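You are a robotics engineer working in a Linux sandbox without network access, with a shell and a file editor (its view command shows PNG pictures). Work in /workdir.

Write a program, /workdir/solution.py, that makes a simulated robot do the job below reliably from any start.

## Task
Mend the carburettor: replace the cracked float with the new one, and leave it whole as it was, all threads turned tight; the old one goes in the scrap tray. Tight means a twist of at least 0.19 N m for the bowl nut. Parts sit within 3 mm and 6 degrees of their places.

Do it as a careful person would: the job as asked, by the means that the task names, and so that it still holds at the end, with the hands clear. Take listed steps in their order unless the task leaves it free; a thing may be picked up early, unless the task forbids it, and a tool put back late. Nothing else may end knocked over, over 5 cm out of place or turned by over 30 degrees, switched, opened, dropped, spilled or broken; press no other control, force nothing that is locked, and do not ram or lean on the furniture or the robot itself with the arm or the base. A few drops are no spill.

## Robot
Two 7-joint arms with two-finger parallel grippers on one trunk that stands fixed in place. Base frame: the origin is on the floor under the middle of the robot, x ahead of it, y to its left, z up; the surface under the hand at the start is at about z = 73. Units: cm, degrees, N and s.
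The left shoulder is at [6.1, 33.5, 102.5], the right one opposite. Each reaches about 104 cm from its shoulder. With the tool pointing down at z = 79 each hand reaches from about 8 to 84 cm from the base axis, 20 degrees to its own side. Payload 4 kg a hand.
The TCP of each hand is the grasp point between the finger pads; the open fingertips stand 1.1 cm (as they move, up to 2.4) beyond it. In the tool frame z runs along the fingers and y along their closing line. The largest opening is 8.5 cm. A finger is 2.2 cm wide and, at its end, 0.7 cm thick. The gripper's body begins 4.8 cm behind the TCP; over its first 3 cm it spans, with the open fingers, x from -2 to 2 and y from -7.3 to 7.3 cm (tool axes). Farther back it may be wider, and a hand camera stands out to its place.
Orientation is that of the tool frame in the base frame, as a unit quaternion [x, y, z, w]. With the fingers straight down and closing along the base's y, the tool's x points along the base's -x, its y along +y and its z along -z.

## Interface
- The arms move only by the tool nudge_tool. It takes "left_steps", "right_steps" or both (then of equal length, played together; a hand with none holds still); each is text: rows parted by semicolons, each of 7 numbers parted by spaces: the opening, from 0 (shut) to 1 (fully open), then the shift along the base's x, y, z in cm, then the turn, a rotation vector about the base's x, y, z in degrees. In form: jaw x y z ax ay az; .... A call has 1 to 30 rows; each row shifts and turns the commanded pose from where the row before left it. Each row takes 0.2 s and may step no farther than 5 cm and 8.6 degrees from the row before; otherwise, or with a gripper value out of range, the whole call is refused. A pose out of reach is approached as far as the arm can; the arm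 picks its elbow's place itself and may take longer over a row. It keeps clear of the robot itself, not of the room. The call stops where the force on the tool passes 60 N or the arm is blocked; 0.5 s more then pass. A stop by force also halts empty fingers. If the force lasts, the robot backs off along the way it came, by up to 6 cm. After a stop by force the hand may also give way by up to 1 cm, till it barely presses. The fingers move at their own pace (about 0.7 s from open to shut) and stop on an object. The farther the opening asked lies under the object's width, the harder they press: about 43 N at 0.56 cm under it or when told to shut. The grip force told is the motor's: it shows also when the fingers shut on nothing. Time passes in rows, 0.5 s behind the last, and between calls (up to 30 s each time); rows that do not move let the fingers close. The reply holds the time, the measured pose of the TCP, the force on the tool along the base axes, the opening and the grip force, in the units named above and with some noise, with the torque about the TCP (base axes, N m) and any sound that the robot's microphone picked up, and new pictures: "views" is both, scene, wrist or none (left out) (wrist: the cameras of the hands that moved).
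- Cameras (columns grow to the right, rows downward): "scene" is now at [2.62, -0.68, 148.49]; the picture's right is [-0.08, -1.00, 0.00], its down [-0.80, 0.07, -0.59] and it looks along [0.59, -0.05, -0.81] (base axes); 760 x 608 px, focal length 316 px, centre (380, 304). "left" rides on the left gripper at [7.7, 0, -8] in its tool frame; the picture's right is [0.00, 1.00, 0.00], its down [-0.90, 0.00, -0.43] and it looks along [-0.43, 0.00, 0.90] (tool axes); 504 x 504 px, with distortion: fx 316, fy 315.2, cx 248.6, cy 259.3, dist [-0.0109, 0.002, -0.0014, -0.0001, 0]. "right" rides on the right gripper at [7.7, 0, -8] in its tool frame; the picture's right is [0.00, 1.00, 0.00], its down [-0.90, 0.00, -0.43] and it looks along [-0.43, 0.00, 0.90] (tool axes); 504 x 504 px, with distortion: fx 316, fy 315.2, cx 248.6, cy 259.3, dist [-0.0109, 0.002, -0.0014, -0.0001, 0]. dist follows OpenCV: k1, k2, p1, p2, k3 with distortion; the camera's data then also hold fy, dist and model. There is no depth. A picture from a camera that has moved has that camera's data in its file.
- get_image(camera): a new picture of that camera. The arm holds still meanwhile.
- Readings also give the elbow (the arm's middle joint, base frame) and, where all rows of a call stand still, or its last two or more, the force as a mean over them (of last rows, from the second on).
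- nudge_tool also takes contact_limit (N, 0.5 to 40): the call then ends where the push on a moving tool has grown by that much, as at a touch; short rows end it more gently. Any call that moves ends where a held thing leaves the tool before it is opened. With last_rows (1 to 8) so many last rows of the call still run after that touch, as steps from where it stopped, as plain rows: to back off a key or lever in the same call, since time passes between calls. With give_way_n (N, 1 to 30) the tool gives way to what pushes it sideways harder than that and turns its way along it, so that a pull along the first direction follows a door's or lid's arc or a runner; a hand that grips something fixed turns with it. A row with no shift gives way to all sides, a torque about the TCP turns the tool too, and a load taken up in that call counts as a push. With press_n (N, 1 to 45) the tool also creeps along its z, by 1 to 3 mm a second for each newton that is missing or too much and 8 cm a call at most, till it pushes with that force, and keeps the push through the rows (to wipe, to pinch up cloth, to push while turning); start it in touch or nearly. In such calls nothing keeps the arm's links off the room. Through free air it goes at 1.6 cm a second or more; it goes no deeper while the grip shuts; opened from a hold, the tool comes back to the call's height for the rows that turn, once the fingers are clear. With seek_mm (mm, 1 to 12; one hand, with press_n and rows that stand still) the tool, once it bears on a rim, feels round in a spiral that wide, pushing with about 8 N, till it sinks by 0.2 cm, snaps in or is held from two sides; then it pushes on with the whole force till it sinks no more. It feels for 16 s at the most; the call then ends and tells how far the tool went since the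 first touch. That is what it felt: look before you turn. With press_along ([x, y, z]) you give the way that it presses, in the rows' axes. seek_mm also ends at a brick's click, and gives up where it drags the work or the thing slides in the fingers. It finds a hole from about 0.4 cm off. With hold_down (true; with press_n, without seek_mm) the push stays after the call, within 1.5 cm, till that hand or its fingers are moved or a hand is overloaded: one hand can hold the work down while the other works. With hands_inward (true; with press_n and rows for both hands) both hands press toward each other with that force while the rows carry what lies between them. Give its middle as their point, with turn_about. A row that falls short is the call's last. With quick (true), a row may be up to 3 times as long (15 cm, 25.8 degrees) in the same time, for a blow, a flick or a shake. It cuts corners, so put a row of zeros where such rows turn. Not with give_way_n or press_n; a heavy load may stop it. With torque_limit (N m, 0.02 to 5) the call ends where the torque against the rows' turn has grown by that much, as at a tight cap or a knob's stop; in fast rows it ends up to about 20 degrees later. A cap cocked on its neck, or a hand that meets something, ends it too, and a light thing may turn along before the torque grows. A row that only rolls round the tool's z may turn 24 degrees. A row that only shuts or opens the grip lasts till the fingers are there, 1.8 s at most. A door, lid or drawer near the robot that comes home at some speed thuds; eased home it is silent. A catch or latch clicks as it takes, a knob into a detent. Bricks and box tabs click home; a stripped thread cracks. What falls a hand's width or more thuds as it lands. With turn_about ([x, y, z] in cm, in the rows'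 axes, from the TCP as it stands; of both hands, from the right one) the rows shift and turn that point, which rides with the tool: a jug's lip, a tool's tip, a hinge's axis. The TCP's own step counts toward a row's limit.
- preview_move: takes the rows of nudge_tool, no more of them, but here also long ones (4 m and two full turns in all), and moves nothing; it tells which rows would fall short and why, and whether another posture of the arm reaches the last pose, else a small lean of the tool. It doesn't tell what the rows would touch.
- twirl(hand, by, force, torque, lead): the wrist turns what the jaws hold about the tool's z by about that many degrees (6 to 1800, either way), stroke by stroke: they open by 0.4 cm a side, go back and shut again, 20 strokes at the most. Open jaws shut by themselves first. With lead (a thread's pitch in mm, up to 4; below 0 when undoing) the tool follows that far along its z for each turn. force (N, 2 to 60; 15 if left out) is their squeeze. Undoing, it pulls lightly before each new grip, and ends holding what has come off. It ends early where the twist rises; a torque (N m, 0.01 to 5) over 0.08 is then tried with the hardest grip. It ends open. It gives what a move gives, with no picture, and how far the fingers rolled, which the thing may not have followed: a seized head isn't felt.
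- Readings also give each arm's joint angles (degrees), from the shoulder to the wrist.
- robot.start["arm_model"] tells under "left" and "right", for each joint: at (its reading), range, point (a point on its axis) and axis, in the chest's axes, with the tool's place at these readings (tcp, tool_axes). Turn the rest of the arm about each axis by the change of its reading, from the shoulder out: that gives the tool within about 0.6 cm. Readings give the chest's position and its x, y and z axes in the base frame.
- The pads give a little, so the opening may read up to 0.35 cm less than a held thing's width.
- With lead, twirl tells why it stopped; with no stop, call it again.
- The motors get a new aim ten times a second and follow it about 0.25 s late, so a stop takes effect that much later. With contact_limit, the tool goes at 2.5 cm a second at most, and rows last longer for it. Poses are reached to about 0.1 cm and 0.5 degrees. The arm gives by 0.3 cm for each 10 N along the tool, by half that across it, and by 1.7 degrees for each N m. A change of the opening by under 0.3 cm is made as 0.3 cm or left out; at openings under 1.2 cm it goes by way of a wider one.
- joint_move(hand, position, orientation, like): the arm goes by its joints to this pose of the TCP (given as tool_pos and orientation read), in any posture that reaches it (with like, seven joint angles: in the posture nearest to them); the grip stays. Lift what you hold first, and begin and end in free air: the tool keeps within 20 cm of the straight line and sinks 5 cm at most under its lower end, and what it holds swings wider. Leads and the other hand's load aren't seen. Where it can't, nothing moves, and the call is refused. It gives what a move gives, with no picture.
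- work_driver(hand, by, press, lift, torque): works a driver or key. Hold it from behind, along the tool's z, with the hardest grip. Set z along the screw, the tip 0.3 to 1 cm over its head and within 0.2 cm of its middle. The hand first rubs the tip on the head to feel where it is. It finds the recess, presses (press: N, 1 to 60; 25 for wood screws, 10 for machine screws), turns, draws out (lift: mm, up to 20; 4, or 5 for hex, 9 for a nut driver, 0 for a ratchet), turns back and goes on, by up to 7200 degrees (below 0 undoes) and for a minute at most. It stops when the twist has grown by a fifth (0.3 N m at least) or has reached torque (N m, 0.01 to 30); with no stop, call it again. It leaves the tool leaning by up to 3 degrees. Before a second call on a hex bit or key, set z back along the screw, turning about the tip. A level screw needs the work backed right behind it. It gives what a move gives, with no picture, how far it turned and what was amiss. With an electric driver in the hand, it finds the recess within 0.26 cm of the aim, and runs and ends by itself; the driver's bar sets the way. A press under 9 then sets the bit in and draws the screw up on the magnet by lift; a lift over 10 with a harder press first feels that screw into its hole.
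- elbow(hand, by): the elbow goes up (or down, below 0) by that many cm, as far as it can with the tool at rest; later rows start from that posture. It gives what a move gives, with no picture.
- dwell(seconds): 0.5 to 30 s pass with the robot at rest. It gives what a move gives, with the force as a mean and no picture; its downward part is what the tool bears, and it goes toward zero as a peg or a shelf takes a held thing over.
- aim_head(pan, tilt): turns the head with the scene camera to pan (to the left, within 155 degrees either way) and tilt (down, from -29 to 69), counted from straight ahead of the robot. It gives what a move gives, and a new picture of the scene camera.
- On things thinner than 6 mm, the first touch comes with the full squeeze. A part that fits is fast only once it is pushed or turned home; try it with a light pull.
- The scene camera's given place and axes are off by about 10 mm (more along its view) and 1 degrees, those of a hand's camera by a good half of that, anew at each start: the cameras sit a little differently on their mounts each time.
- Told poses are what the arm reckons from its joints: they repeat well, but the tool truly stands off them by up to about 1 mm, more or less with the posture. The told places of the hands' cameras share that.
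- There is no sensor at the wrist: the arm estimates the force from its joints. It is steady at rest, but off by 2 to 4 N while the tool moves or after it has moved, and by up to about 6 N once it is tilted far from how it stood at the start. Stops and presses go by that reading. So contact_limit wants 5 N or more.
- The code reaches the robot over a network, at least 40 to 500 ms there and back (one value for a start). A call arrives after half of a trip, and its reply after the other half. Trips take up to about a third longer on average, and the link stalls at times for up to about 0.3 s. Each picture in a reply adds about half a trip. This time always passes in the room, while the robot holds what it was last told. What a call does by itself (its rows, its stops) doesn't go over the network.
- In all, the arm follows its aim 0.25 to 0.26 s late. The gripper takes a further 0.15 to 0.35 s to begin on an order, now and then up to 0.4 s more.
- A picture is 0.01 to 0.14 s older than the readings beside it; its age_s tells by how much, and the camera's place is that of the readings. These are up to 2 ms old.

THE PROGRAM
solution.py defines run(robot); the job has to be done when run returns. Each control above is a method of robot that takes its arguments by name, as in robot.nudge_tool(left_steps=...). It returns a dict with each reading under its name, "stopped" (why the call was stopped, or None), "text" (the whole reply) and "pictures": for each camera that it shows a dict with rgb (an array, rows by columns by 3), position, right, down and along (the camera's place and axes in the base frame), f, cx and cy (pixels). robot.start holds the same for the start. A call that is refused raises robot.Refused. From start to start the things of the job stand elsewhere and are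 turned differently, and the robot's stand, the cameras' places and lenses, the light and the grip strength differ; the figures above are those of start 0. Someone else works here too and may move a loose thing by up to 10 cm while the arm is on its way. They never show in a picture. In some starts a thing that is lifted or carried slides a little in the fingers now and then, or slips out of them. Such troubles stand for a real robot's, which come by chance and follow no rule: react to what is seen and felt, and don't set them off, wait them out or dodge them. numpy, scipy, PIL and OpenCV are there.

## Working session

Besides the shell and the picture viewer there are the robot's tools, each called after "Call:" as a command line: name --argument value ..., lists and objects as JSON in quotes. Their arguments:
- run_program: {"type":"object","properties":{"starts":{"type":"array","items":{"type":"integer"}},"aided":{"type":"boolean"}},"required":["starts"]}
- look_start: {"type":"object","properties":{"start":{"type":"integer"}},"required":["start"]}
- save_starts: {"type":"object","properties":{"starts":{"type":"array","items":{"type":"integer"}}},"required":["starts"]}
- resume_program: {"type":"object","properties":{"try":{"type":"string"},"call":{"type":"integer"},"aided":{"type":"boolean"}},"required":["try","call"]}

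Start 0 reads:
t: 0.0
left_tool_pos: [44.12, 12.78, 109.01]
left_orientation: [0.003, 1.0, 0.0, 0.004]
left_ft_force: [-0.1, 0.1, -0.4]
left_ft_torque: [-0.01, 0.01, 0.01]
left_gripper_width: 8.53
left_gripper_force: 0.1
left_joint angles: [7.4, 18.6, -29.6, 78.5, 9.3, 84.9, 143.9]
left_elbow: [19.1, 31.9, 142.51]
right_tool_pos: [40.77, -21.4, 111.23]
right_orientation: [0.001, 1.0, 0.0, 0.001]
right_ft_force: [-0.1, 0.0, 0.0]
right_ft_torque: [0.0, -0.02, -0.01]
right_gripper_width: 8.53
right_gripper_force: 0.0
right_joint angles: [-36.9, 25.1, -84.0, 85.1, 25.0, 91.8, 134.4]
right_elbow: [19.2, -44.3, 140.81]
chest position: [0.0, -0.0, 102.47]
chest axes: [[1.0, 0.0, 0.0], [0.0, 1.0, 0.0], [0.0, 0.0, 1.0]]
head pan, tilt: [-4.7, 53.7]
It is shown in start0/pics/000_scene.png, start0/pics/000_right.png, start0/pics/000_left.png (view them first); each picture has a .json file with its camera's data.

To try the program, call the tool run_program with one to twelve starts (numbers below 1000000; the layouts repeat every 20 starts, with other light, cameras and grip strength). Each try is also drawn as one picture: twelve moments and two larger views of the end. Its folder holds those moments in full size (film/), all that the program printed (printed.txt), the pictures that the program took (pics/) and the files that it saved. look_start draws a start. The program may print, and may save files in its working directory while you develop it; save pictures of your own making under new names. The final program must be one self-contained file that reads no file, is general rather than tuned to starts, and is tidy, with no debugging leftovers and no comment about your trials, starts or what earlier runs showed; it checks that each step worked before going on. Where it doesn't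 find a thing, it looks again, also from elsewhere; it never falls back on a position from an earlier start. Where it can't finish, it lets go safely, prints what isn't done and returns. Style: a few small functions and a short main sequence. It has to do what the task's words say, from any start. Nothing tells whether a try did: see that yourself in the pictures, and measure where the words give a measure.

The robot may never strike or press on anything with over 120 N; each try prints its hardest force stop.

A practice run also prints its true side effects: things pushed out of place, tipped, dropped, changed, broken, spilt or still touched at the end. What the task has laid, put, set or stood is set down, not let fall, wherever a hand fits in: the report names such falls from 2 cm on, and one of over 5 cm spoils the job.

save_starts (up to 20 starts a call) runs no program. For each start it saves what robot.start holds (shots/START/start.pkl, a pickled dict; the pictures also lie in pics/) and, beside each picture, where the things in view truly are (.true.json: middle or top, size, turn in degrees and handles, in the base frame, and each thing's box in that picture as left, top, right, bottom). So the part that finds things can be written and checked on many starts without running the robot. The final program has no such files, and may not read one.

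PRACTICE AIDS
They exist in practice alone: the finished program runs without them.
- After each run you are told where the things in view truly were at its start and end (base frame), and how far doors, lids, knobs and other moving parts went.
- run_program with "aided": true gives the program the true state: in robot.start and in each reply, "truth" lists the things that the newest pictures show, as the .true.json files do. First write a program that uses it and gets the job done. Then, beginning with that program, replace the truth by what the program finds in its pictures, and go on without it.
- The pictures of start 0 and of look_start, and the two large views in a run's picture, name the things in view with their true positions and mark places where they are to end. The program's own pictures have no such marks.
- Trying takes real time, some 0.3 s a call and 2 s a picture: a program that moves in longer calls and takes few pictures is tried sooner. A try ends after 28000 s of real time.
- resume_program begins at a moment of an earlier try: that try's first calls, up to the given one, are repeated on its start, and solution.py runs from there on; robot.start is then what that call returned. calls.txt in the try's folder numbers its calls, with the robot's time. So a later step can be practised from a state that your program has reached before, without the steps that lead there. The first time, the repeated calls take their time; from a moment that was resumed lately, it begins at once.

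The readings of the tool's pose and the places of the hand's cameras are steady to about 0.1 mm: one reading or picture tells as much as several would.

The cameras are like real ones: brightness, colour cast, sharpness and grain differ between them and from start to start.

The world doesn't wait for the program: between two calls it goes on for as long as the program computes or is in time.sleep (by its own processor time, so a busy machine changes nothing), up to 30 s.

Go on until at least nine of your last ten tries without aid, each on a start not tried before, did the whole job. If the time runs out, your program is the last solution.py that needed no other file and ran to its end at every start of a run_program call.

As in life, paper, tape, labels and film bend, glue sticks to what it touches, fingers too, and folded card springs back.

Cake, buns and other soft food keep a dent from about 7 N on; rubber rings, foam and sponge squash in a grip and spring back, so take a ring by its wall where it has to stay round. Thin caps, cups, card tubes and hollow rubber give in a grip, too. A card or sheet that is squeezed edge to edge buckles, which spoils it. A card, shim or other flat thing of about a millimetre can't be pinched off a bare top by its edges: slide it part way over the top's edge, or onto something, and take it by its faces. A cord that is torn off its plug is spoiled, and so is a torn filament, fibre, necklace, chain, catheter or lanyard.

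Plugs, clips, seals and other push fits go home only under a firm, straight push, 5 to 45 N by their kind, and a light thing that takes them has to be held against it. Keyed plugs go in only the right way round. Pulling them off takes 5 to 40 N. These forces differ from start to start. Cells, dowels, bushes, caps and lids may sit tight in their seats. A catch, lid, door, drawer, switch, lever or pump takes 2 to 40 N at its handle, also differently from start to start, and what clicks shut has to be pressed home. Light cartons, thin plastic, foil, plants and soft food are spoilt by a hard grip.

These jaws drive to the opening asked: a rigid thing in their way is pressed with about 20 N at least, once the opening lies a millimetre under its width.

```bash
cd /workdir; ls -laR . | head -50; cat start0/pics/*.json; nproc; free -g; python3 -V; pip list 2>/dev/null
```

```text
.:
total 16
drwxr-xr-x  4 agent agent 4096 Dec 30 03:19 .
drwxr-xr-x 22 root  root  4096 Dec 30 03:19 ..
drwxr-xr-x  2 agent agent 4096 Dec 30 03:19 pics
drwxr-xr-x  3 agent agent 4096 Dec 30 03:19 start0

./pics:
total 8
drwxr-xr-x 2 agent agent 4096 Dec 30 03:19 .
drwxr-xr-x 4 agent agent 4096 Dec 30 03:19 ..

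./start0:
total 12
drwxr-xr-x 3 agent agent 4096 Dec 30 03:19 .
drwxr-xr-x 4 agent agent 4096 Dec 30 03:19 ..
drwxr-xr-x 2 agent agent 4096 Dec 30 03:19 pics

./start0/pics:
total 1308
drwxr-xr-x 2 agent agent   4096 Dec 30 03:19 .
drwxr-xr-x 3 agent agent   4096 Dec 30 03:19 ..
-rw-r--r-- 1 agent agent    269 Jan  1  1970 000_left.json
-rw-r--r-- 1 agent agent 319893 Jan  1  1970 000_left.png
-rw-r--r-- 1 agent agent    273 Jan  1  1970 000_right.json
-rw-r--r-- 1 agent agent 384691 Jan  1  1970 000_right.png
-rw-r--r-- 1 agent agent    196 Jan  1  1970 000_scene.json
-rw-r--r-- 1 agent agent 609048 Jan  1  1970 000_scene.png
{"position": [36.21, 12.83, 116.9], "right": [0.0074, 1.0, -0.0016], "down": [0.8999, -0.0059, 0.4361], "along": [0.436, -0.0047, -0.9], "f": 316.0, "cx": 248.6, "cy": 259.3, "fy": 315.2, "dist": [-0.0109, 0.002, -0.0014, -0.0001, 0], "model": "radial", "age_s": 0.046}{"position": [33.0, -21.43, 119.18], "right": [0.0016, 1.0, -0.0002], "down": [0.9023, -0.0014, 0.4312], "along": [0.4312, -0.0009, -0.9023], "f": 316.0, "cx": 248.6, "cy": 259.3, "fy": 315.2, "dist": [-0.0109, 0.002, -0.0014, -0.0001, 0], "model": "radial", "age_s": 0.04}{"position": [2.62, -0.68, 148.49], "right": [-0.0818, -0.9966, 0.0], "down": [-0.8027, 0.0659, -0.5927], "along": [0.5907, -0.0485, -0.8054], "f": 316.2, "cx": 380.0, "cy": 304.0, "age_s": 0.047}2
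               total        used        free      shared  buff/cache   available
Mem:               3           0           3           0           0           3
Swap:              0           0           0
Python 3.13.15
```

View /workdir/start0/pics/000_scene.png

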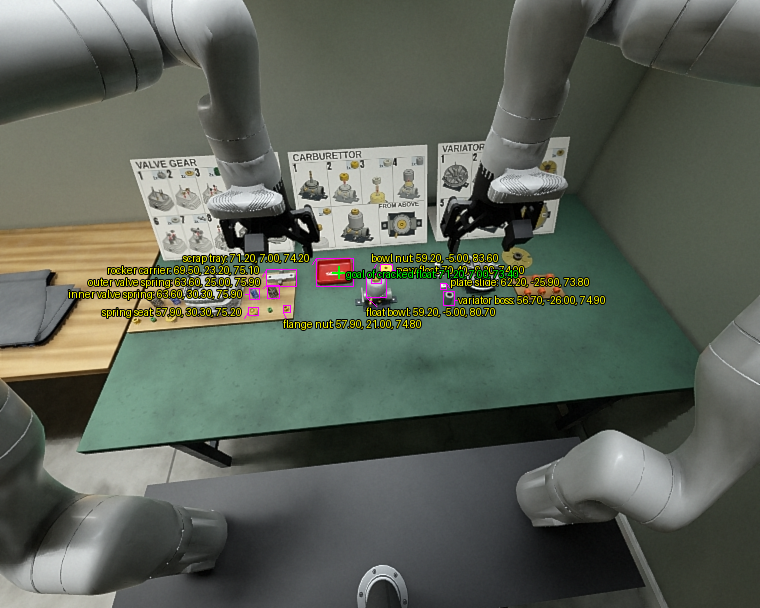

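View /workdir/start0/pics/000_right.png

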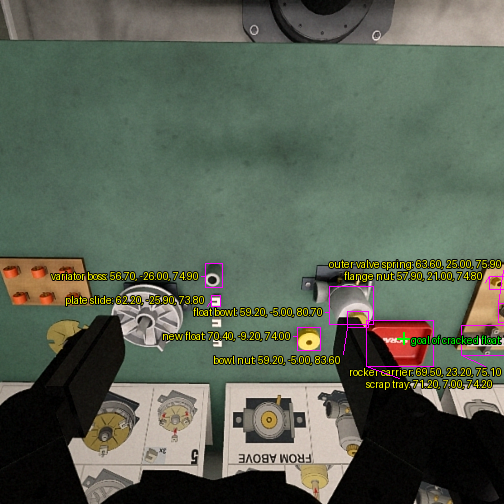

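View /workdir/start0/pics/000_left.png

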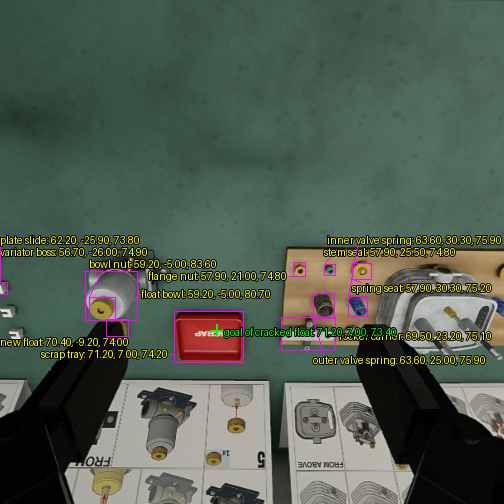

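Call:
save_starts --starts '[0,1,2,3,4,5,6,7,8,9,10,11,12,13,14,15,16,17,18,19]'

```text
shots/0: start.pkl, pics/000_scene.true.json, pics/000_right.true.json, pics/000_left.true.json
shots/1: start.pkl, pics/000_scene.true.json, pics/000_right.true.json, pics/000_left.true.json
shots/2: start.pkl, pics/000_scene.true.json, pics/000_right.true.json, pics/000_left.true.json
shots/3: start.pkl, pics/000_scene.true.json, pics/000_right.true.json, pics/000_left.true.json
shots/4: start.pkl, pics/000_scene.true.json, pics/000_right.true.json, pics/000_left.true.json
shots/5: start.pkl, pics/000_scene.true.json, pics/000_right.true.json, pics/000_left.true.json
shots/6: start.pkl, pics/000_scene.true.json, pics/000_right.true.json, pics/000_left.true.json
shots/7: start.pkl, pics/000_scene.true.json, pics/000_right.true.json, pics/000_left.true.json
shots/8: start.pkl, pics/000_scene.true.json, pics/000_right.true.json, pics/000_left.true.json
shots/9: start.pkl, pics/000_scene.true.json, pics/000_right.true.json, pics/000_left.true.json
shots/10: start.pkl, pics/000_scene.true.json, pics/000_right.true.json, pics/000_left.true.json
shots/11: start.pkl, pics/000_scene.true.json, pics/000_right.true.json, pics/000_left.true.json
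shots/12: start.pkl, pics/000_scene.true.json, pics/000_right.true.json, pics/000_left.true.json
shots/13: start.pkl, pics/000_scene.true.json, pics/000_right.true.json, pics/000_left.true.json
shots/14: start.pkl, pics/000_scene.true.json, pics/000_right.true.json, pics/000_left.true.json
shots/15: start.pkl, pics/000_scene.true.json, pics/000_right.true.json, pics/000_left.true.json
shots/16: start.pkl, pics/000_scene.true.json, pics/000_right.true.json, pics/000_left.true.json
shots/17: start.pkl, pics/000_scene.true.json, pics/000_right.true.json, pics/000_left.true.json
shots/18: start.pkl, pics/000_scene.true.json, pics/000_right.true.json, pics/000_left.true.json
shots/19: start.pkl, pics/000_scene.true.json, pics/000_right.true.json, pics/000_left.true.json
```

```bash
cd /workdir; ls -R shots/0; cat shots/0/pics/000_scene.true.json; echo; cat shots/0/pics/000_left.true.json; python3 -c "
import pickle
d=pickle.load(open('shots/0/start.pkl','rb'))
for k,v in d.items():
    if k=='pictures':
        for c,p in v.items(): print(c,{a:(b if a!='rgb' else b.shape) for a,b in p.items()})
    else: print(k,v)
"; python3 -c "import cv2,scipy,numpy;print(cv2.__version__,scipy.__version__,numpy.__version__)"
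```

```text
shots/0:
pics
start.pkl

shots/0/pics:
000_left.json
000_left.png
000_left.true.json
000_right.json
000_right.png
000_right.true.json
000_scene.json
000_scene.png
000_scene.true.json
{"time_s": 0.0, "things": [{"name": "new float", "centre": [70.4, -9.2, 74.0], "size": [4.0, 4.0, 2.1], "yaw": 51.0, "tilt": 0, "foot_top_z": [73.0, 75.1], "box": [380, 264, 392, 277]}, {"name": "float bowl", "centre": [59.2, -5.0, 80.7], "size": [5.4, 5.4, 4.4], "yaw": -90.0, "tilt": 0, "foot_top_z": [78.5, 82.9], "box": [366, 274, 386, 297]}, {"name": "bowl nut", "centre": [59.2, -5.0, 83.6], "size": [2.8, 2.8, 1.4], "yaw": -90.0, "tilt": 0, "foot_top_z": [82.9, 84.3], "box": [371, 273, 381, 283]}, {"name": "scrap tray", "top": [71.2, 7.0, 73.4], "size": [9.6, 7.6], "yaw": -90.0}, {"name": "flange nut", "centre": [57.9, 21.0, 74.8], "size": [1.8, 1.7, 1.2], "yaw": -90.0, "tilt": 0, "foot_top_z": [74.2, 75.4], "box": [283, 305, 290, 312]}, {"name": "stem seal", "centre": [57.9, 25.5, 74.8], "size": [1.3, 1.2, 1.2], "yaw": -90.0, "tilt": 0, "foot_top_z": [74.2, 75.4]}, {"name": "variator boss", "centre": [56.7, -26.0, 74.9], "size": [2.4, 2.4, 3.8], "yaw": -90.0, "tilt": 0, "foot_top_z": [73.0, 76.8], "box": [443, 291, 454, 305]}, {"name": "outer valve spring", "centre": [63.6, 25.0, 75.9], "size": [2.7, 2.6, 3.4], "yaw": -90.0, "tilt": 0, "foot_top_z": [74.2, 77.6], "box": [267, 285, 279, 298]}, {"name": "spring seat", "centre": [57.9, 30.3, 75.2], "size": [2.8, 2.6, 0.5], "yaw": -90.0, "tilt": 0, "foot_top_z": [75.0, 75.5], "box": [248, 307, 258, 315]}, {"name": "inner valve spring", "centre": [63.6, 30.3, 75.9], "size": [1.9, 1.8, 3.4], "yaw": -90.0, "tilt": 0, "foot_top_z": [74.2, 77.6], "box": [249, 288, 259, 299]}, {"name": "plate slide", "centre": [62.2, -25.9, 73.8], "size":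 [1.5, 1.6, 1.5], "yaw": -90.0, "tilt": 0, "foot_top_z": [73.0, 74.5], "box": [440, 283, 446, 289]}, {"name": "rocker carrier", "centre": [69.5, 23.2, 75.1], "size": [8.4, 5.9, 1.8], "yaw": -90.0, "tilt": 0, "foot_top_z": [74.2, 76.0], "box": [266, 269, 296, 286]}, {"name": "scrap tray", "centre": [71.2, 7.0, 74.2], "size": [11.0, 9.0, 2.4], "yaw": -90.0, "tilt": 0, "foot_top_z": [73.0, 75.4], "box": [316, 258, 353, 286]}]}
{"time_s": 0.0, "things": [{"name": "new float", "centre": [70.4, -9.2, 74.0], "size": [4.0, 4.0, 2.1], "yaw": 51.0, "tilt": 0, "foot_top_z": [73.0, 75.1], "box": [106, 319, 128, 336]}, {"name": "float bowl", "centre": [59.2, -5.0, 80.7], "size": [5.4, 5.4, 4.4], "yaw": -90.0, "tilt": 0, "foot_top_z": [78.5, 82.9], "box": [85, 271, 137, 320]}, {"name": "bowl nut", "centre": [59.2, -5.0, 83.6], "size": [2.8, 2.8, 1.4], "yaw": -90.0, "tilt": 0, "foot_top_z": [82.9, 84.3], "box": [89, 297, 115, 320]}, {"name": "scrap tray", "top": [71.2, 7.0, 73.4], "size": [9.6, 7.6], "yaw": -90.0}, {"name": "flange nut", "centre": [57.9, 21.0, 74.8], "size": [1.8, 1.7, 1.2], "yaw": -90.0, "tilt": 0, "foot_top_z": [74.2, 75.4], "box": [293, 262, 305, 276]}, {"name": "stem seal", "centre": [57.9, 25.5, 74.8], "size": [1.3, 1.2, 1.2], "yaw": -90.0, "tilt": 0, "foot_top_z": [74.2, 75.4], "box": [324, 264, 335, 275]}, {"name": "variator boss", "centre": [56.7, -26.0, 74.9], "size": [2.4, 2.4, 3.8], "yaw": -90.0, "tilt": 0, "foot_top_z": [73.0, 76.8], "box": [-12, 247, -1, 265]}, {"name": "outer valve spring", "centre": [63.6, 25.0, 75.9], "size": [2.7, 2.6, 3.4], "yaw": -90.0, "tilt": 0, "foot_top_z": [74.2, 77.6], "box": [313, 293, 334, 318]}, {"name": "spring seat", "centre": [57.9, 30.3, 75.2], "size": [2.8, 2.6, 0.5], "yaw": -90.0, "tilt": 0, "foot_top_z": [75.0, 75.5],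 "box": [352, 263, 371, 279]}, {"name": "inner valve spring", "centre": [63.6, 30.3, 75.9], "size": [1.9, 1.8, 3.4], "yaw": -90.0, "tilt": 0, "foot_top_z": [74.2, 77.6], "box": [348, 296, 367, 316]}, {"name": "plate slide", "centre": [62.2, -25.9, 73.8], "size": [1.5, 1.6, 1.5], "yaw": -90.0, "tilt": 0, "foot_top_z": [73.0, 74.5], "box": [-9, 282, 7, 294]}, {"name": "rocker carrier", "centre": [69.5, 23.2, 75.1], "size": [8.4, 5.9, 1.8], "yaw": -90.0, "tilt": 0, "foot_top_z": [74.2, 76.0], "box": [281, 317, 335, 350]}, {"name": "scrap tray", "centre": [71.2, 7.0, 74.2], "size": [11.0, 9.0, 2.4], "yaw": -90.0, "tilt": 0, "foot_top_z": [73.0, 75.4], "box": [174, 311, 243, 362]}]}stopped None
text t: 0.0
left_tool_pos: [44.12, 12.78, 109.01]
left_orientation: [0.003, 1.0, 0.0, 0.004]
left_ft_force: [-0.1, 0.1, -0.4]
left_ft_torque: [-0.01, 0.01, 0.01]
left_gripper_width: 8.53
left_gripper_force: 0.1
left_joint angles: [7.4, 18.6, -29.6, 78.5, 9.3, 84.9, 143.9]
left_elbow: [19.1, 31.9, 142.51]
right_tool_pos: [40.77, -21.4, 111.23]
right_orientation: [0.001, 1.0, 0.0, 0.001]
right_ft_force: [-0.1, 0.0, 0.0]
right_ft_torque: [0.0, -0.02, -0.01]
right_gripper_width: 8.53
right_gripper_force: 0.0
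right_joint angles: [-36.9, 25.1, -84.0, 85.1, 25.0, 91.8, 134.4]
right_elbow: [19.2, -44.3, 140.81]
chest position: [0.0, -0.0, 102.47]
chest axes: [[1.0, 0.0, 0.0], [0.0, 1.0, 0.0], [0.0, 0.0, 1.0]]
head pan, tilt: [-4.7, 53.7]
t 0.0
left_tool_pos [44.12, 12.78, 109.01]
left_orientation [0.003, 1.0, 0.0, 0.004]
left_ft_force [-0.1, 0.1, -0.4]
left_ft_torque [-0.01, 0.01, 0.01]
left_gripper_width 8.53
left_gripper_force 0.1
left_joint angles [7.4, 18.6, -29.6, 78.5, 9.3, 84.9, 143.9]
left_elbow [19.1, 31.9, 142.51]
right_tool_pos [40.77, -21.4, 111.23]
right_orientation [0.001, 1.0, 0.0, 0.001]
right_ft_force [-0.1, 0.0, 0.0]
right_ft_torque [0.0, -0.02, -0.01]
right_gripper_width 8.53
right_gripper_force 0.0
right_joint angles [-36.9, 25.1, -84.0, 85.1, 25.0, 91.8, 134.4]
right_elbow [19.2, -44.3, 140.81]
chest position [0.0, -0.0, 102.47]
chest axes [[1.0, 0.0, 0.0], [0.0, 1.0, 0.0], [0.0, 0.0, 1.0]]
head pan, tilt [-4.7, 53.7]
scene {'position': array([  2.62,  -0.68, 148.49]), 'right': array([-0.0818, -0.9966,  0.    ]), 'down': array([-0.8027,  0.0659, -0.5927]), 'along': array([ 0.5907, -0.0485, -0.8054]), 'f': 316.2, 'cx': 380.0, 'cy': 304.0, 'age_s': 0.047, 'rgb': (608, 760, 3)}
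right {'position': array([ 33.  , -21.43, 119.18]), 'right': array([ 1.6e-03,  1.0e+00, -2.0e-04]), 'down': array([ 0.9023, -0.0014,  0.4312]), 'along': array([ 4.312e-01, -9.000e-04, -9.023e-01]), 'f': 316.0, 'cx': 248.6, 'cy': 259.3, 'fy': 315.2, 'dist': array([-0.0109,  0.002 , -0.0014, -0.0001,  0.    ]), 'model': 'radial', 'age_s': 0.04, 'rgb': (504, 504, 3)}
left {'position': array([ 36.21,  12.83, 116.9 ]), 'right': array([ 0.0074,  1.    , -0.0016]), 'down': array([ 0.8999, -0.0059,  0.4361]), 'along': array([ 0.436 , -0.0047, -0.9   ]), 'f': 316.0, 'cx': 248.6, 'cy': 259.3, 'fy': 315.2, 'dist': array([-0.0109,  0.002 , -0.0014, -0.0001,  0.    ]), 'model': 'radial', 'age_s': 0.046, 'rgb': (504, 504, 3)}
arm_model {'left': {'at': [7.36, 18.6, -29.59, 78.49, 9.33, 84.91, 143.94], 'range': [[-175.0, 175.0], [-126.0, 126.0], [-175.0, 175.0], [2.0, 145.0], [-175.0, 175.0], [-117.0, 117.0], [-175.0, 175.0]], 'point': [[6.0, 33.0, -12.84], [6.07, 33.53, 0.0], [12.81, 33.31, 19.94], [19.09, 31.93, 39.98], [35.45, 19.09, 38.35], [43.93, 12.81, 37.48], [44.04, 12.79, 20.73]], 'axis': [[0.0, 0.0, -1.0], [0.1282, 0.9918, 0.0], [0.3164, -0.0409, 0.9478], [0.5755, 0.8025, -0.1575], [0.8021, -0.5915, -0.0827], [0.5938, 0.8046, 0.004], [0.0072, -0.0003, -1.0]], 'slides': [False, False, False, False, False, False, False], 'tcp': [44.14, 12.79, 6.53], 'tool_axes': [[-1.0, 0.0065, -0.0072], [0.0065, 1.0, -0.0003], [0.0072, -0.0003, -1.0]]}, 'right': {'at': [-36.9, 25.12, -83.98, 85.1, 25.01, 91.81, 134.37], 'range': [[-175.0, 175.0], [-126.0, 126.0], [-175.0, 175.0], [2.0, 145.0], [-175.0, 175.0], [-117.0, 117.0], [-175.0, 175.0]], 'point': [[6.0, -33.0, -12.84], [5.68, -33.43, 0.0], [12.44, -39.3, 19.05], [19.16, -44.27, 38.37], [33.32, -28.99, 39.32], [40.72, -21.42, 39.67], [40.73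, -21.4, 22.93]], 'axis': [[0.0, 0.0, 1.0], [0.6005, 0.7996, 0.0], [-0.3395, 0.2549, -0.9054], [-0.657, 0.6246, 0.4222], [-0.6997, -0.7137, -0.033], [-0.7141, 0.7001, -0.0005], [-0.0014, -0.0007, 1.0]], 'slides': [False, False, False, False, False, False, False], 'tcp': [40.75, -21.39, 8.72], 'tool_axes': [[-1.0, 0.001, -0.0014], [0.001, 1.0, 0.0007], [0.0014, 0.0007, -1.0]]}}
4.12.0 1.16.1 2.3.5
```

```bash
cd /workdir; python3 -c "
import json,pickle
for s in range(20):
    T={}
    for c in ['scene','left','right']:
        for t in json.load(open(f'shots/{s}/pics/000_{c}.true.json'))['things']:
            if 'centre' in t: T[t['name']]=t
    d=pickle.load(open(f'shots/{s}/start.pkl','rb'))
    print(s, d['left_tool_pos'],d['right_tool_pos'],d['head pan, tilt'],d['chest position'])
    for n in ['new float','float bowl','bowl nut','scrap tray']:
        t=T.get(n)
        print('   ',n, t and (t['centre'],t['size'],t['yaw'],t['foot_top_z']))
    print('    ',[n for n in T if n not in ['new float','float bowl','bowl nut','scrap tray']])
"
python3 -c "
from PIL import Image
for k in range(2):
    W=Image.new('RGB',(4*500,5*260))
    for s in range(20):
        im=Image.open(f'shots/{s}/pics/000_scene.png').crop((130,120,630,380))
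        W.paste(im,((s%4)*500,(s//4)*260))
W.save('/tmp/all.png')
"
```

```text
0 [44.12, 12.78, 109.01] [40.77, -21.4, 111.23] [-4.7, 53.7] [0.0, -0.0, 102.47]
    new float ([70.4, -9.2, 74.0], [4.0, 4.0, 2.1], 51.0, [73.0, 75.1])
    float bowl ([59.2, -5.0, 80.7], [5.4, 5.4, 4.4], -90.0, [78.5, 82.9])
    bowl nut ([59.2, -5.0, 83.6], [2.8, 2.8, 1.4], -90.0, [82.9, 84.3])
    scrap tray ([71.2, 7.0, 74.2], [11.0, 9.0, 2.4], -90.0, [73.0, 75.4])
     ['flange nut', 'stem seal', 'variator boss', 'outer valve spring', 'spring seat', 'inner valve spring', 'plate slide', 'rocker carrier']
1 [50.11, 21.05, 105.5] [52.44, -14.02, 102.36] [-1.5, 60.0] [0.02, 0.0, 102.49]
    new float ([64.8, -5.3, 74.0], [4.0, 4.0, 2.1], 72.0, [73.0, 75.1])
    float bowl ([59.2, 5.0, 80.7], [5.4, 5.4, 4.4], -90.0, [78.5, 82.9])
    bowl nut ([59.2, 5.0, 83.6], [2.8, 2.8, 1.4], -90.0, [82.9, 84.3])
    scrap tray ([71.2, 17.0, 74.2], [11.0, 9.0, 2.4], -90.0, [73.0, 75.4])
     ['variator boss', 'plate slide', 'flange nut', 'stem seal', 'outer valve spring', 'spring seat', 'inner valve spring', 'rocker carrier', 'roller weight']
2 [44.14, 12.87, 108.02] [48.41, -24.8, 105.75] [-6.7, 49.8] [0.01, 0.0, 102.47]
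    new float ([69.5, -10.7, 74.0], [4.0, 4.0, 2.1], -19.0, [73.0, 75.1])
    float bowl ([59.2, -10.0, 80.7], [5.4, 5.4, 4.4], -90.0, [78.5, 82.9])
    bowl nut ([59.2, -10.0, 83.6], [2.8, 2.8, 1.4], -90.0, [82.9, 84.3])
    scrap tray None
     ['variator boss', 'plate slide', 'flange nut', 'stem seal', 'spring seat', 'outer valve spring', 'inner valve spring', 'rocker carrier', 'spring retainer', 'lapped cylinder head']
3 [43.14, 15.84, 107.51] [48.81, -23.86, 103.91] [18.5, 57.5] [-0.0, 0.01, 102.48]
    new float ([73.7, -7.5, 74.0], [4.0, 4.0, 2.1], 100.0, [73.0, 75.1])
    float bowl ([59.2, -5.0, 80.7], [5.4, 5.4, 4.4], -90.0, [78.5, 82.9])
    bowl nut ([59.2, -5.0, 83.6], [2.8, 2.8, 1.4], -90.0, [82.9, 84.3])
    scrap tray None
     ['variator boss', 'plate slide', 'flange nut', 'stem seal', 'spring seat', 'outer valve spring', 'roller weight', 'inner valve spring', 'rocker carrier']
4 [43.07, 16.16, 111.68] [38.91, -24.56, 112.27] [-3.6, 46.8] [-0.01, 0.0, 102.48]
    new float ([68.9, -13.4, 74.0], [4.0, 4.0, 2.1], -104.0, [73.0, 75.1])
    float bowl ([54.2, -10.0, 80.7], [5.4, 5.4, 4.4], -90.0, [78.5, 82.9])
    bowl nut ([54.2, -10.0, 83.6], [2.8, 2.8, 1.4], -90.0, [82.9, 84.3])
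    scrap tray None
     ['flange nut', 'stem seal', 'spring seat', 'outer valve spring', 'variator boss', 'inner valve spring', 'rocker carrier', 'plate slide', 'lapped cylinder head', 'spring retainer']
5 [40.32, 22.12, 109.0] [43.27, -15.52, 105.82] [9.8, 50.8] [0.02, 0.0, 102.5]
    new float ([43.6, 3.0, 74.0], [4.0, 4.0, 2.1], -165.0, [73.0, 75.1])
    float bowl ([59.2, 5.0, 80.7], [5.4, 5.4, 4.4], -90.0, [78.5, 82.9])
    bowl nut ([59.2, 5.0, 83.6], [2.8, 2.8, 1.4], -90.0, [82.9, 84.3])
    scrap tray None
     ['variator boss', 'plate slide', 'flange nut', 'stem seal', 'roller weight', 'spring seat', 'outer valve spring', 'inner valve spring']
6 [42.27, 18.14, 107.14] [40.86, -21.1, 109.89] [-13.5, 43.7] [-0.01, 0.01, 102.47]
    new float ([45.7, -10.7, 74.0], [4.0, 4.0, 2.1], -58.0, [73.0, 75.1])
    float bowl ([59.2, -5.0, 80.7], [5.4, 5.4, 4.4], -90.0, [78.5, 82.9])
    bowl nut ([59.2, -5.0, 83.6], [2.8, 2.8, 1.4], -90.0, [82.9, 84.3])
    scrap tray None
     ['flange nut', 'stem seal', 'spring seat', 'outer valve spring', 'variator boss', 'inner valve spring', 'plate slide', 'rocker carrier', 'lapped cylinder head', 'spring retainer']
7 [43.82, 13.83, 104.75] [38.89, -24.62, 111.07] [-26.9, 53.8] [-0.0, 0.0, 102.49]
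    new float ([42.9, -4.8, 74.0], [4.0, 4.0, 2.1], -89.0, [73.0, 75.1])
    float bowl ([59.2, -5.0, 80.7], [5.4, 5.4, 4.4], -90.0, [78.5, 82.9])
    bowl nut ([59.2, -5.0, 83.6], [2.8, 2.8, 1.4], -90.0, [82.9, 84.3])
    scrap tray None
     ['flange nut', 'stem seal', 'outer valve spring', 'spring seat', 'inner valve spring', 'rocker carrier', 'variator boss', 'spring retainer', 'plate slide', 'lapped cylinder head']
8 [49.05, 23.37, 102.83] [52.21, -15.29, 103.74] [8.4, 52.4] [-0.02, 0.01, 102.48]
    new float ([54.3, -6.7, 74.0], [4.0, 4.0, 2.1], 131.0, [73.0, 75.1])
    float bowl ([54.2, 5.0, 80.7], [5.4, 5.4, 4.4], -90.0, [78.5, 82.9])
    bowl nut ([54.2, 5.0, 83.6], [2.8, 2.8, 1.4], -90.0, [82.9, 84.3])
    scrap tray ([66.2, 17.0, 74.2], [11.0, 9.0, 2.4], -90.0, [73.0, 75.4])
     ['variator boss', 'flange nut', 'plate slide', 'stem seal', 'outer valve spring', 'spring seat', 'inner valve spring', 'rocker carrier', 'spring retainer']
9 [41.37, 20.0, 108.91] [42.8, -16.85, 107.41] [1.9, 51.1] [0.01, -0.0, 102.46]
    new float ([69.2, -6.8, 74.0], [4.0, 4.0, 2.1], 25.0, [73.0, 75.1])
    float bowl ([59.2, -5.0, 80.7], [5.4, 5.4, 4.4], -90.0, [78.5, 82.9])
    bowl nut ([59.2, -5.0, 83.6], [2.8, 2.8, 1.4], -90.0, [82.9, 84.3])
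    scrap tray None
     ['variator boss', 'flange nut', 'stem seal', 'spring seat', 'plate slide', 'outer valve spring', 'inner valve spring', 'rocker carrier', 'lapped cylinder head']
10 [48.69, 24.12, 104.09] [44.73, -10.48, 111.28] [7.7, 47.2] [-0.01, -0.01, 102.48]
    new float ([78.0, 2.6, 74.0], [4.0, 4.0, 2.1], 159.0, [73.0, 75.1])
    float bowl ([64.2, 5.0, 80.7], [5.4, 5.4, 4.4], -90.0, [78.5, 82.9])
    bowl nut ([64.2, 5.0, 83.6], [2.8, 2.8, 1.4], -90.0, [82.9, 84.3])
    scrap tray ([76.2, 17.0, 74.2], [11.0, 9.0, 2.4], -90.0, [73.0, 75.4])
     ['flange nut', 'stem seal', 'spring seat', 'outer valve spring', 'inner valve spring', 'rocker carrier', 'variator boss', 'spring retainer', 'lapped cylinder head', 'plate slide']
11 [46.36, 28.38, 107.23] [43.76, -14.12, 105.58] [7.6, 49.0] [-0.02, -0.01, 102.46]
    new float ([60.9, 17.8, 74.0], [4.0, 4.0, 2.1], 13.0, [73.0, 75.1])
    float bowl ([64.2, 5.0, 80.7], [5.4, 5.4, 4.4], -90.0, [78.5, 82.9])
    bowl nut ([64.2, 5.0, 83.6], [2.8, 2.8, 1.4], -90.0, [82.9, 84.3])
    scrap tray None
     ['variator boss', 'flange nut', 'stem seal', 'spring seat', 'outer valve spring', 'plate slide', 'inner valve spring', 'rocker carrier', 'roller weight', 'lapped cylinder head', 'spring retainer']
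12 [51.78, 16.54, 102.38] [44.5, -31.24, 110.44] [-30.6, 52.9] [0.03, -0.01, 102.46]
    new float ([59.0, -15.8, 74.0], [4.0, 4.0, 2.1], 1.0, [73.0, 75.1])
    float bowl ([54.2, -5.0, 80.7], [5.4, 5.4, 4.4], -90.0, [78.5, 82.9])
    bowl nut ([54.2, -5.0, 83.6], [2.8, 2.8, 1.4], -90.0, [82.9, 84.3])
    scrap tray ([44.7, -15.4, 74.2], [11.0, 9.0, 2.4], -66.0, [73.0, 75.4])
     ['flange nut', 'outer valve spring', 'stem seal', 'spring seat', 'inner valve spring', 'rocker carrier', 'spring retainer', 'lapped cylinder head', 'variator boss', 'parts board', 'plate slide']
13 [45.16, 8.55, 108.89] [45.02, -30.46, 108.9] [3.5, 58.6] [-0.01, -0.01, 102.47]
    new float ([35.6, -10.4, 74.0], [4.0, 4.0, 2.1], -114.0, [73.0, 75.1])
    float bowl ([54.2, -10.0, 80.7], [5.4, 5.4, 4.4], -90.0, [78.5, 82.9])
    bowl nut ([54.2, -10.0, 83.6], [2.8, 2.8, 1.4], -90.0, [82.9, 84.3])
    scrap tray ([66.2, 2.0, 74.2], [11.0, 9.0, 2.4], -90.0, [73.0, 75.4])
     ['variator boss', 'flange nut', 'stem seal', 'plate slide', 'outer valve spring', 'spring seat', 'inner valve spring', 'rocker carrier', 'roller weight']
14 [47.03, 27.19, 109.02] [44.12, -13.11, 107.92] [3.2, 50.8] [-0.01, -0.0, 102.48]
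    new float ([54.8, -6.3, 74.0], [4.0, 4.0, 2.1], 131.0, [73.0, 75.1])
    float bowl ([59.2, 5.0, 80.7], [5.4, 5.4, 4.4], -90.0, [78.5, 82.9])
    bowl nut ([59.2, 5.0, 83.6], [2.8, 2.8, 1.4], -90.0, [82.9, 84.3])
    scrap tray None
     ['variator boss', 'flange nut', 'stem seal', 'outer valve spring', 'spring seat', 'plate slide', 'inner valve spring', 'rocker carrier', 'spring retainer', 'lapped cylinder head']
15 [42.85, 16.69, 110.81] [42.31, -17.98, 111.53] [1.8, 62.7] [-0.01, 0.01, 102.49]
    new float ([45.1, -15.6, 74.0], [4.0, 4.0, 2.1], -77.0, [73.0, 75.1])
    float bowl ([54.2, 0.0, 80.7], [5.4, 5.4, 4.4], -90.0, [78.5, 82.9])
    bowl nut ([54.2, 0.0, 83.6], [2.8, 2.8, 1.4], -90.0, [82.9, 84.3])
    scrap tray ([66.2, 12.0, 74.2], [11.0, 9.0, 2.4], -90.0, [73.0, 75.4])
     ['variator boss', 'flange nut', 'stem seal', 'plate slide', 'outer valve spring', 'spring seat', 'inner valve spring', 'rocker carrier']
16 [40.77, 21.36, 110.78] [44.16, -12.92, 111.6] [15.9, 49.5] [-0.0, 0.01, 102.46]
    new float ([72.6, 6.6, 74.0], [4.0, 4.0, 2.1], -139.0, [73.0, 75.1])
    float bowl ([59.2, 10.0, 80.7], [5.4, 5.4, 4.4], -90.0, [78.5, 82.9])
    bowl nut ([59.2, 10.0, 83.6], [2.8, 2.8, 1.4], -90.0, [82.9, 84.3])
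    scrap tray None
     ['variator boss', 'plate slide', 'flange nut', 'stem seal', 'roller weight']
17 [42.03, 18.68, 106.81] [50.91, -19.03, 104.3] [2.0, 54.9] [-0.01, -0.01, 102.49]
    new float ([40.6, -9.1, 74.0], [4.0, 4.0, 2.1], -100.0, [73.0, 75.1])
    float bowl ([59.2, 0.0, 80.7], [5.4, 5.4, 4.4], -90.0, [78.5, 82.9])
    bowl nut ([59.2, 0.0, 83.6], [2.8, 2.8, 1.4], -90.0, [82.9, 84.3])
    scrap tray None
     ['variator boss', 'plate slide', 'flange nut', 'stem seal', 'spring seat', 'outer valve spring', 'roller weight', 'inner valve spring']
18 [42.86, 16.58, 109.56] [39.97, -22.83, 111.82] [-21.2, 62.3] [0.0, 0.0, 102.48]
    new float ([73.5, -13.9, 74.0], [4.0, 4.0, 2.1], -145.0, [73.0, 75.1])
    float bowl ([59.2, -10.0, 80.7], [5.4, 5.4, 4.4], -90.0, [78.5, 82.9])
    bowl nut ([59.2, -10.0, 83.6], [2.8, 2.8, 1.4], -90.0, [82.9, 84.3])
    scrap tray None
     ['flange nut', 'stem seal', 'spring seat', 'outer valve spring', 'inner valve spring', 'variator boss', 'rocker carrier', 'lapped cylinder head', 'plate slide', 'spring retainer']
19 [49.07, 23.28, 104.53] [42.28, -18.23, 107.82] [-7.4, 54.8] [-0.01, 0.0, 102.49]
    new float ([48.4, -2.6, 74.0], [4.0, 4.0, 2.1], 18.0, [73.0, 75.1])
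    float bowl ([59.2, 5.0, 80.7], [5.4, 5.4, 4.4], -90.0, [78.5, 82.9])
    bowl nut ([59.2, 5.0, 83.6], [2.8, 2.8, 1.4], -90.0, [82.9, 84.3])
    scrap tray None
     ['flange nut', 'stem seal', 'outer valve spring', 'spring seat', 'variator boss', 'inner valve spring', 'rocker carrier', 'plate slide', 'spring retainer', 'roller weight', 'lapped cylinder head']
```

View /tmp/all.png

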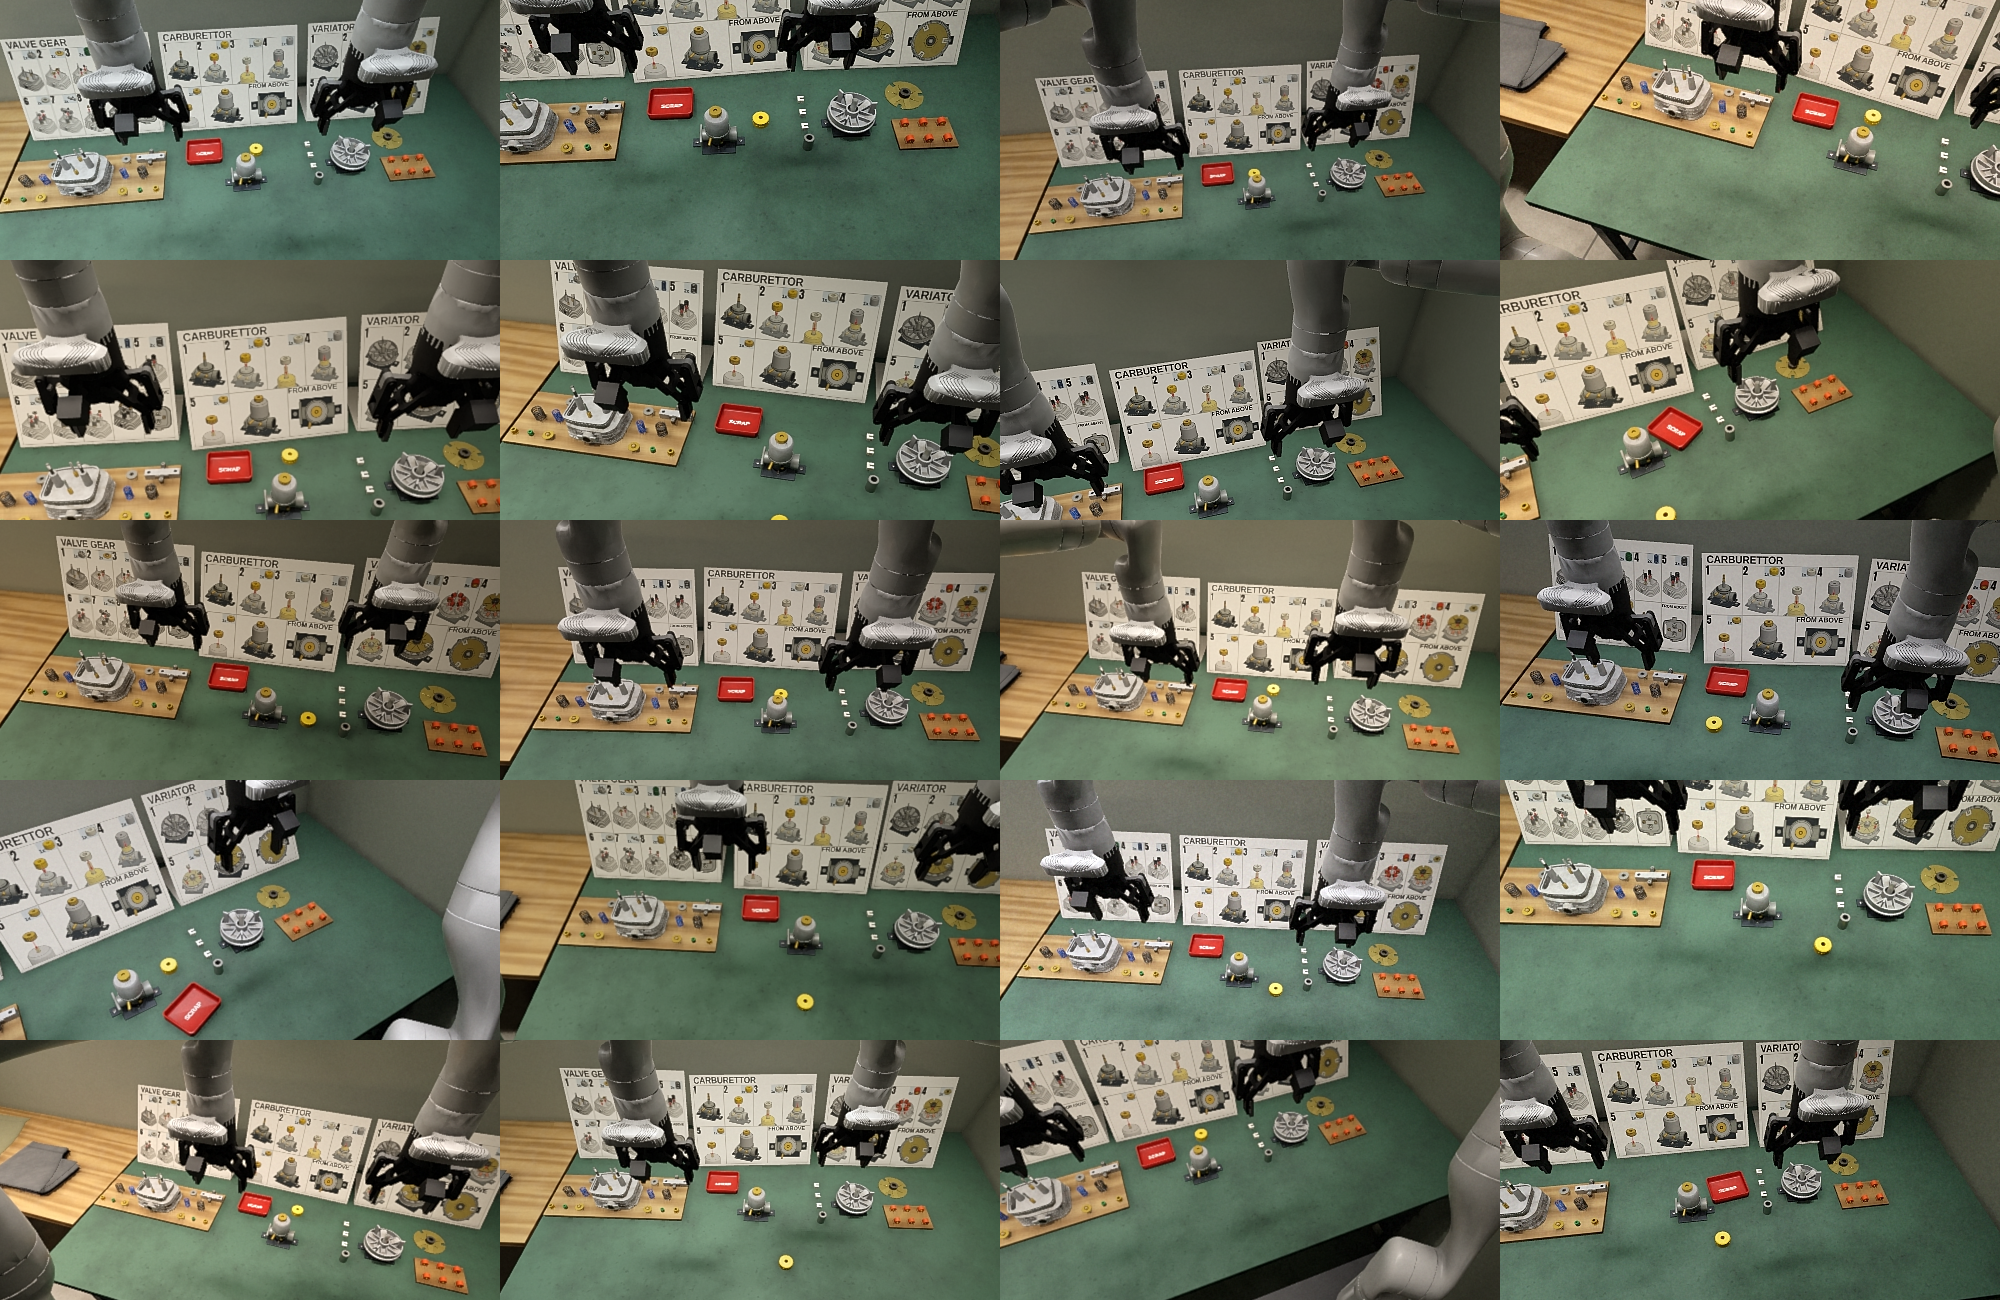

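```bash
mkdir -p /workdir/dev; cd /workdir; cat > dev/base.py <<'EOF'
import numpy as np, cv2
from scipy.spatial.transform import Rotation as Rot
DOWN = Rot.from_quat([0,1,0,0])
class Arm:
    def __init__(s, robot, side):
        s.r=robot; s.side=side; s.take(robot.start); s.pos=s.tcp.copy(); s.rot=s.ori; s.jaw=min(1,s.width/8.5)
    def take(s,rep):
        s.rep=rep
        s.tcp=np.array(rep[s.side+'_tool_pos']); s.ori=Rot.from_quat(rep[s.side+'_orientation'])
        s.width=rep[s.side+'_gripper_width']; s.force=np.array(rep[s.side+'_ft_force'])
        return rep
    def rows(s,rows,**kw):
        txt='; '.join(' '.join(f'{v:.4f}' for v in r) for r in rows)
        return s.take(s.r.nudge_tool(**{s.side+'_steps':txt},**kw))
    def go(s,pos=None,rot=None,jaw=None,step=3.0,hold=0,**kw):
        pos=s.tcp if pos is None else np.array(pos,float); rot=s.ori if rot is None else rot
        if jaw is not None: s.jaw=jaw
        d=pos-s.tcp; w=(rot*s.ori.inv()).as_rotvec(degrees=True)
        n=int(max(1,np.ceil(np.linalg.norm(d)/step),np.ceil(np.linalg.norm(w)/8)))
        rows=[[s.jaw,*(d/n),*(w/n)]]*n+[[s.jaw,0,0,0,0,0,0]]*hold
        while rows:
            rep=s.rows(rows[:30],**kw); rows=rows[30:]
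        print('go',np.round(pos,2),'->',s.tcp,np.round((s.ori*rot.inv()).as_rotvec(degrees=True),2),'w',s.width,'F',s.force,rep['stopped'])
        return rep
    def pic(s):
        return s.r.get_image(camera=s.side)['pictures'][s.side]
def ori(yaw=0,pitch=0):
    return Rot.from_euler('z',yaw,degrees=True)*Rot.from_euler('y',-pitch,degrees=True)*DOWN
EOF
cat dev/base.py > solution.py; cat >> solution.py <<'EOF'
def run(robot):
    R=Arm(robot,'right')
    R.go([50,-20,105],ori())
    R.go([66,-5,100],ori(0,25)); R.pic()
    R.go([72,-5,92],ori(0,40)); R.pic()
    R.go([76,1,93],ori(0,40)); R.pic()
    R.go([76,-11,93],ori(0,40)); R.pic()
    R.go([59.2,-5,95],ori(0,0)); R.pic()
    R.go([59.2,-5,88],ori(0,0)); R.pic()
    R.go([50,-5,88],ori(0,0)); R.pic()
    rep=R.go([50,-5,82],ori(0,25)); R.pic()
    print(rep['text'])
    print(rep.keys())
EOF
```

```text
(no output)
```

Call:
run_program --starts '[0]' --aided true

```text
start 0: the program ran to its end; ended at 20 s after 17 calls; force stops 0; side effects: none; picture: runs/002_start0/film.png
truly, at the start (base frame, cm): new float middle [70.4, -9.2, 74.0], turned 51.0 degrees; float bowl middle [59.2, -5.0, 80.7], turned -90.0 degrees; bowl nut middle [59.2, -5.0, 83.6], turned -90.0 degrees; scrap tray top [71.2, 7.0, 73.4], turned -90.0 degrees; flange nut middle [57.9, 21.0, 74.8], turned -90.0 degrees; stem seal middle [57.9, 25.5, 74.8], turned -90.0 degrees; variator boss middle [56.7, -26.0, 74.9], turned -90.0 degrees; outer valve spring middle [63.6, 25.0, 75.9], turned -90.0 degrees; spring seat middle [57.9, 30.3, 75.2], turned -90.0 degrees; inner valve spring middle [63.6, 30.3, 75.9], turned -90.0 degrees; plate slide middle [62.2, -25.9, 73.8], turned -90.0 degrees; rocker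 carrier middle [69.5, 23.2, 75.1], turned -90.0 degrees; scrap tray middle [71.2, 7.0, 74.2], turned -90.0 degrees
truly, at the end (base frame, cm): new float middle [70.4, -9.2, 74.0], turned 51.0 degrees; float bowl middle [59.2, -5.0, 80.7], turned -90.0 degrees; bowl nut middle [59.2, -5.0, 83.6], turned -90.0 degrees; scrap tray top [71.2, 7.0, 73.4], turned -90.0 degrees; variator boss middle [56.7, -26.0, 74.9], turned -90.0 degrees; plate slide middle [62.2, -25.9, 73.8], turned -90.0 degrees; scrap tray middle [71.2, 7.0, 74.2], turned -90.0 degrees; plate slide middle [66.7, -25.9, 73.8], turned -90.0 degrees; flange nut middle [57.9, 21.0, 74.8], turned -90.0 degrees; plate slide middle [71.2, -25.9, 73.8], turned -90.0 degrees; stem seal middle [57.9, 25.5, 74.8], turned -90.0 degrees; outer valve spring middle [63.6, 25.0, 75.9], turned -90.0 degrees; rocker carrier middle [69.5, 23.2, 75.1], turned -90.0 degrees; spring seat middle [57.9, 30.3, 75.2], turned -90.0 degrees; inner valve spring middle [63.6, 30.3, 75.9], turned -90.0 degrees; leaflet middle [91.7, -3.5, 86.3], turned -90.0 degrees
go [ 50. -20. 105.] -> [ 49.99 -20.   105.05] [ 0.   -0.11 -0.11] w 8.53 F [-0.3  0.   0.4] None
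go [ 66.  -5. 100.] -> [ 66.03  -5.03 100.04] [ 0.22 -0.07  0.05] w 8.53 F [-1.   1.  -0.4] None
go [72. -5. 92.] -> [71.91 -4.87 91.96] [-0.36  0.48 -0.01] w 8.53 F [-0.4  1.4  0.4] None
go [76.  1. 93.] -> [76.07  0.87 92.9 ] [ 0.04  0.23 -0.11] w 8.53 F [-0.9  0.7 -0.4] None
go [ 76. -11.  93.] -> [ 75.97 -10.95  93.15] [ 0.24 -0.5   0.33] w 8.53 F [-1.7  1.6  1.5] None
go [59.2 -5.  95. ] -> [59.19 -5.02 94.86] [-0.23  0.11  0.23] w 8.53 F [0.4 0.8 1.2] None
go [59.2 -5.  88. ] -> [59.23 -4.99 87.96] [-0.23  0.   -0.34] w 8.53 F [ 2.3  0.3 -0.3] None
go [50. -5. 88.] -> [49.96 -4.85 88.01] [ 0.23 -0.23  0.34] w 8.53 F [1.2 0.2 0.8] None
go [50. -5. 82.] -> [50.01 -5.01 82.1 ] [ 0.21 -0.07 -0.42] w 8.53 F [ 0.   0.8 -0.6] None
t: 19.9
left_tool_pos: [44.12, 12.78, 109.0]
left_orientation: [0.003, 1.0, 0.0, 0.004]
left_ft_force: [1.4, -0.2, 1.1]
left_ft_torque: [-0.04, 0.19, 0.16]
left_gripper_width: 8.53
left_gripper_force: 0.1
left_joint angles: [7.4, 18.6, -29.6, 78.5, 9.3, 84.9, 143.9]
left_elbow: [19.1, 31.9, 142.51]
right_tool_pos: [50.01, -5.01, 82.1]
right_orientation: [0.004, 0.976, 0.001, 0.217]
right_ft_force: [0.0, 0.8, -0.6]
right_ft_torque: [-0.02, -0.1, -0.1]
right_gripper_width: 8.53
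right_gripper_force: 0.1
right_joint angles: [16.8, 42.7, -37.7, 110.2, 77.6, 42.1, 72.2]
right_elbow: [33.19, -25.51, 133.7]
right joints allow a turn about the tool's z of: [360.0, -100.0]
chest position: [0.0, -0.0, 102.47]
chest axes: [[1.0, 0.0, 0.0], [0.0, 1.0, 0.0], [0.0, 0.0, 1.0]]
head pan, tilt: [-4.7, 53.7]
dict_keys(['stopped', 'text', 't', 'left_tool_pos', 'left_orientation', 'left_ft_force', 'left_ft_torque', 'left_gripper_width', 'left_gripper_force', 'left_joint angles', 'left_elbow', 'right_tool_pos', 'right_orientation', 'right_ft_force', 'right_ft_torque', 'right_gripper_width', 'right_gripper_force', 'right_joint angles', 'right_elbow', "right joints allow a turn about the tool's z of", 'chest position', 'chest axes', 'head pan, tilt', 'truth', 'pictures'])
```

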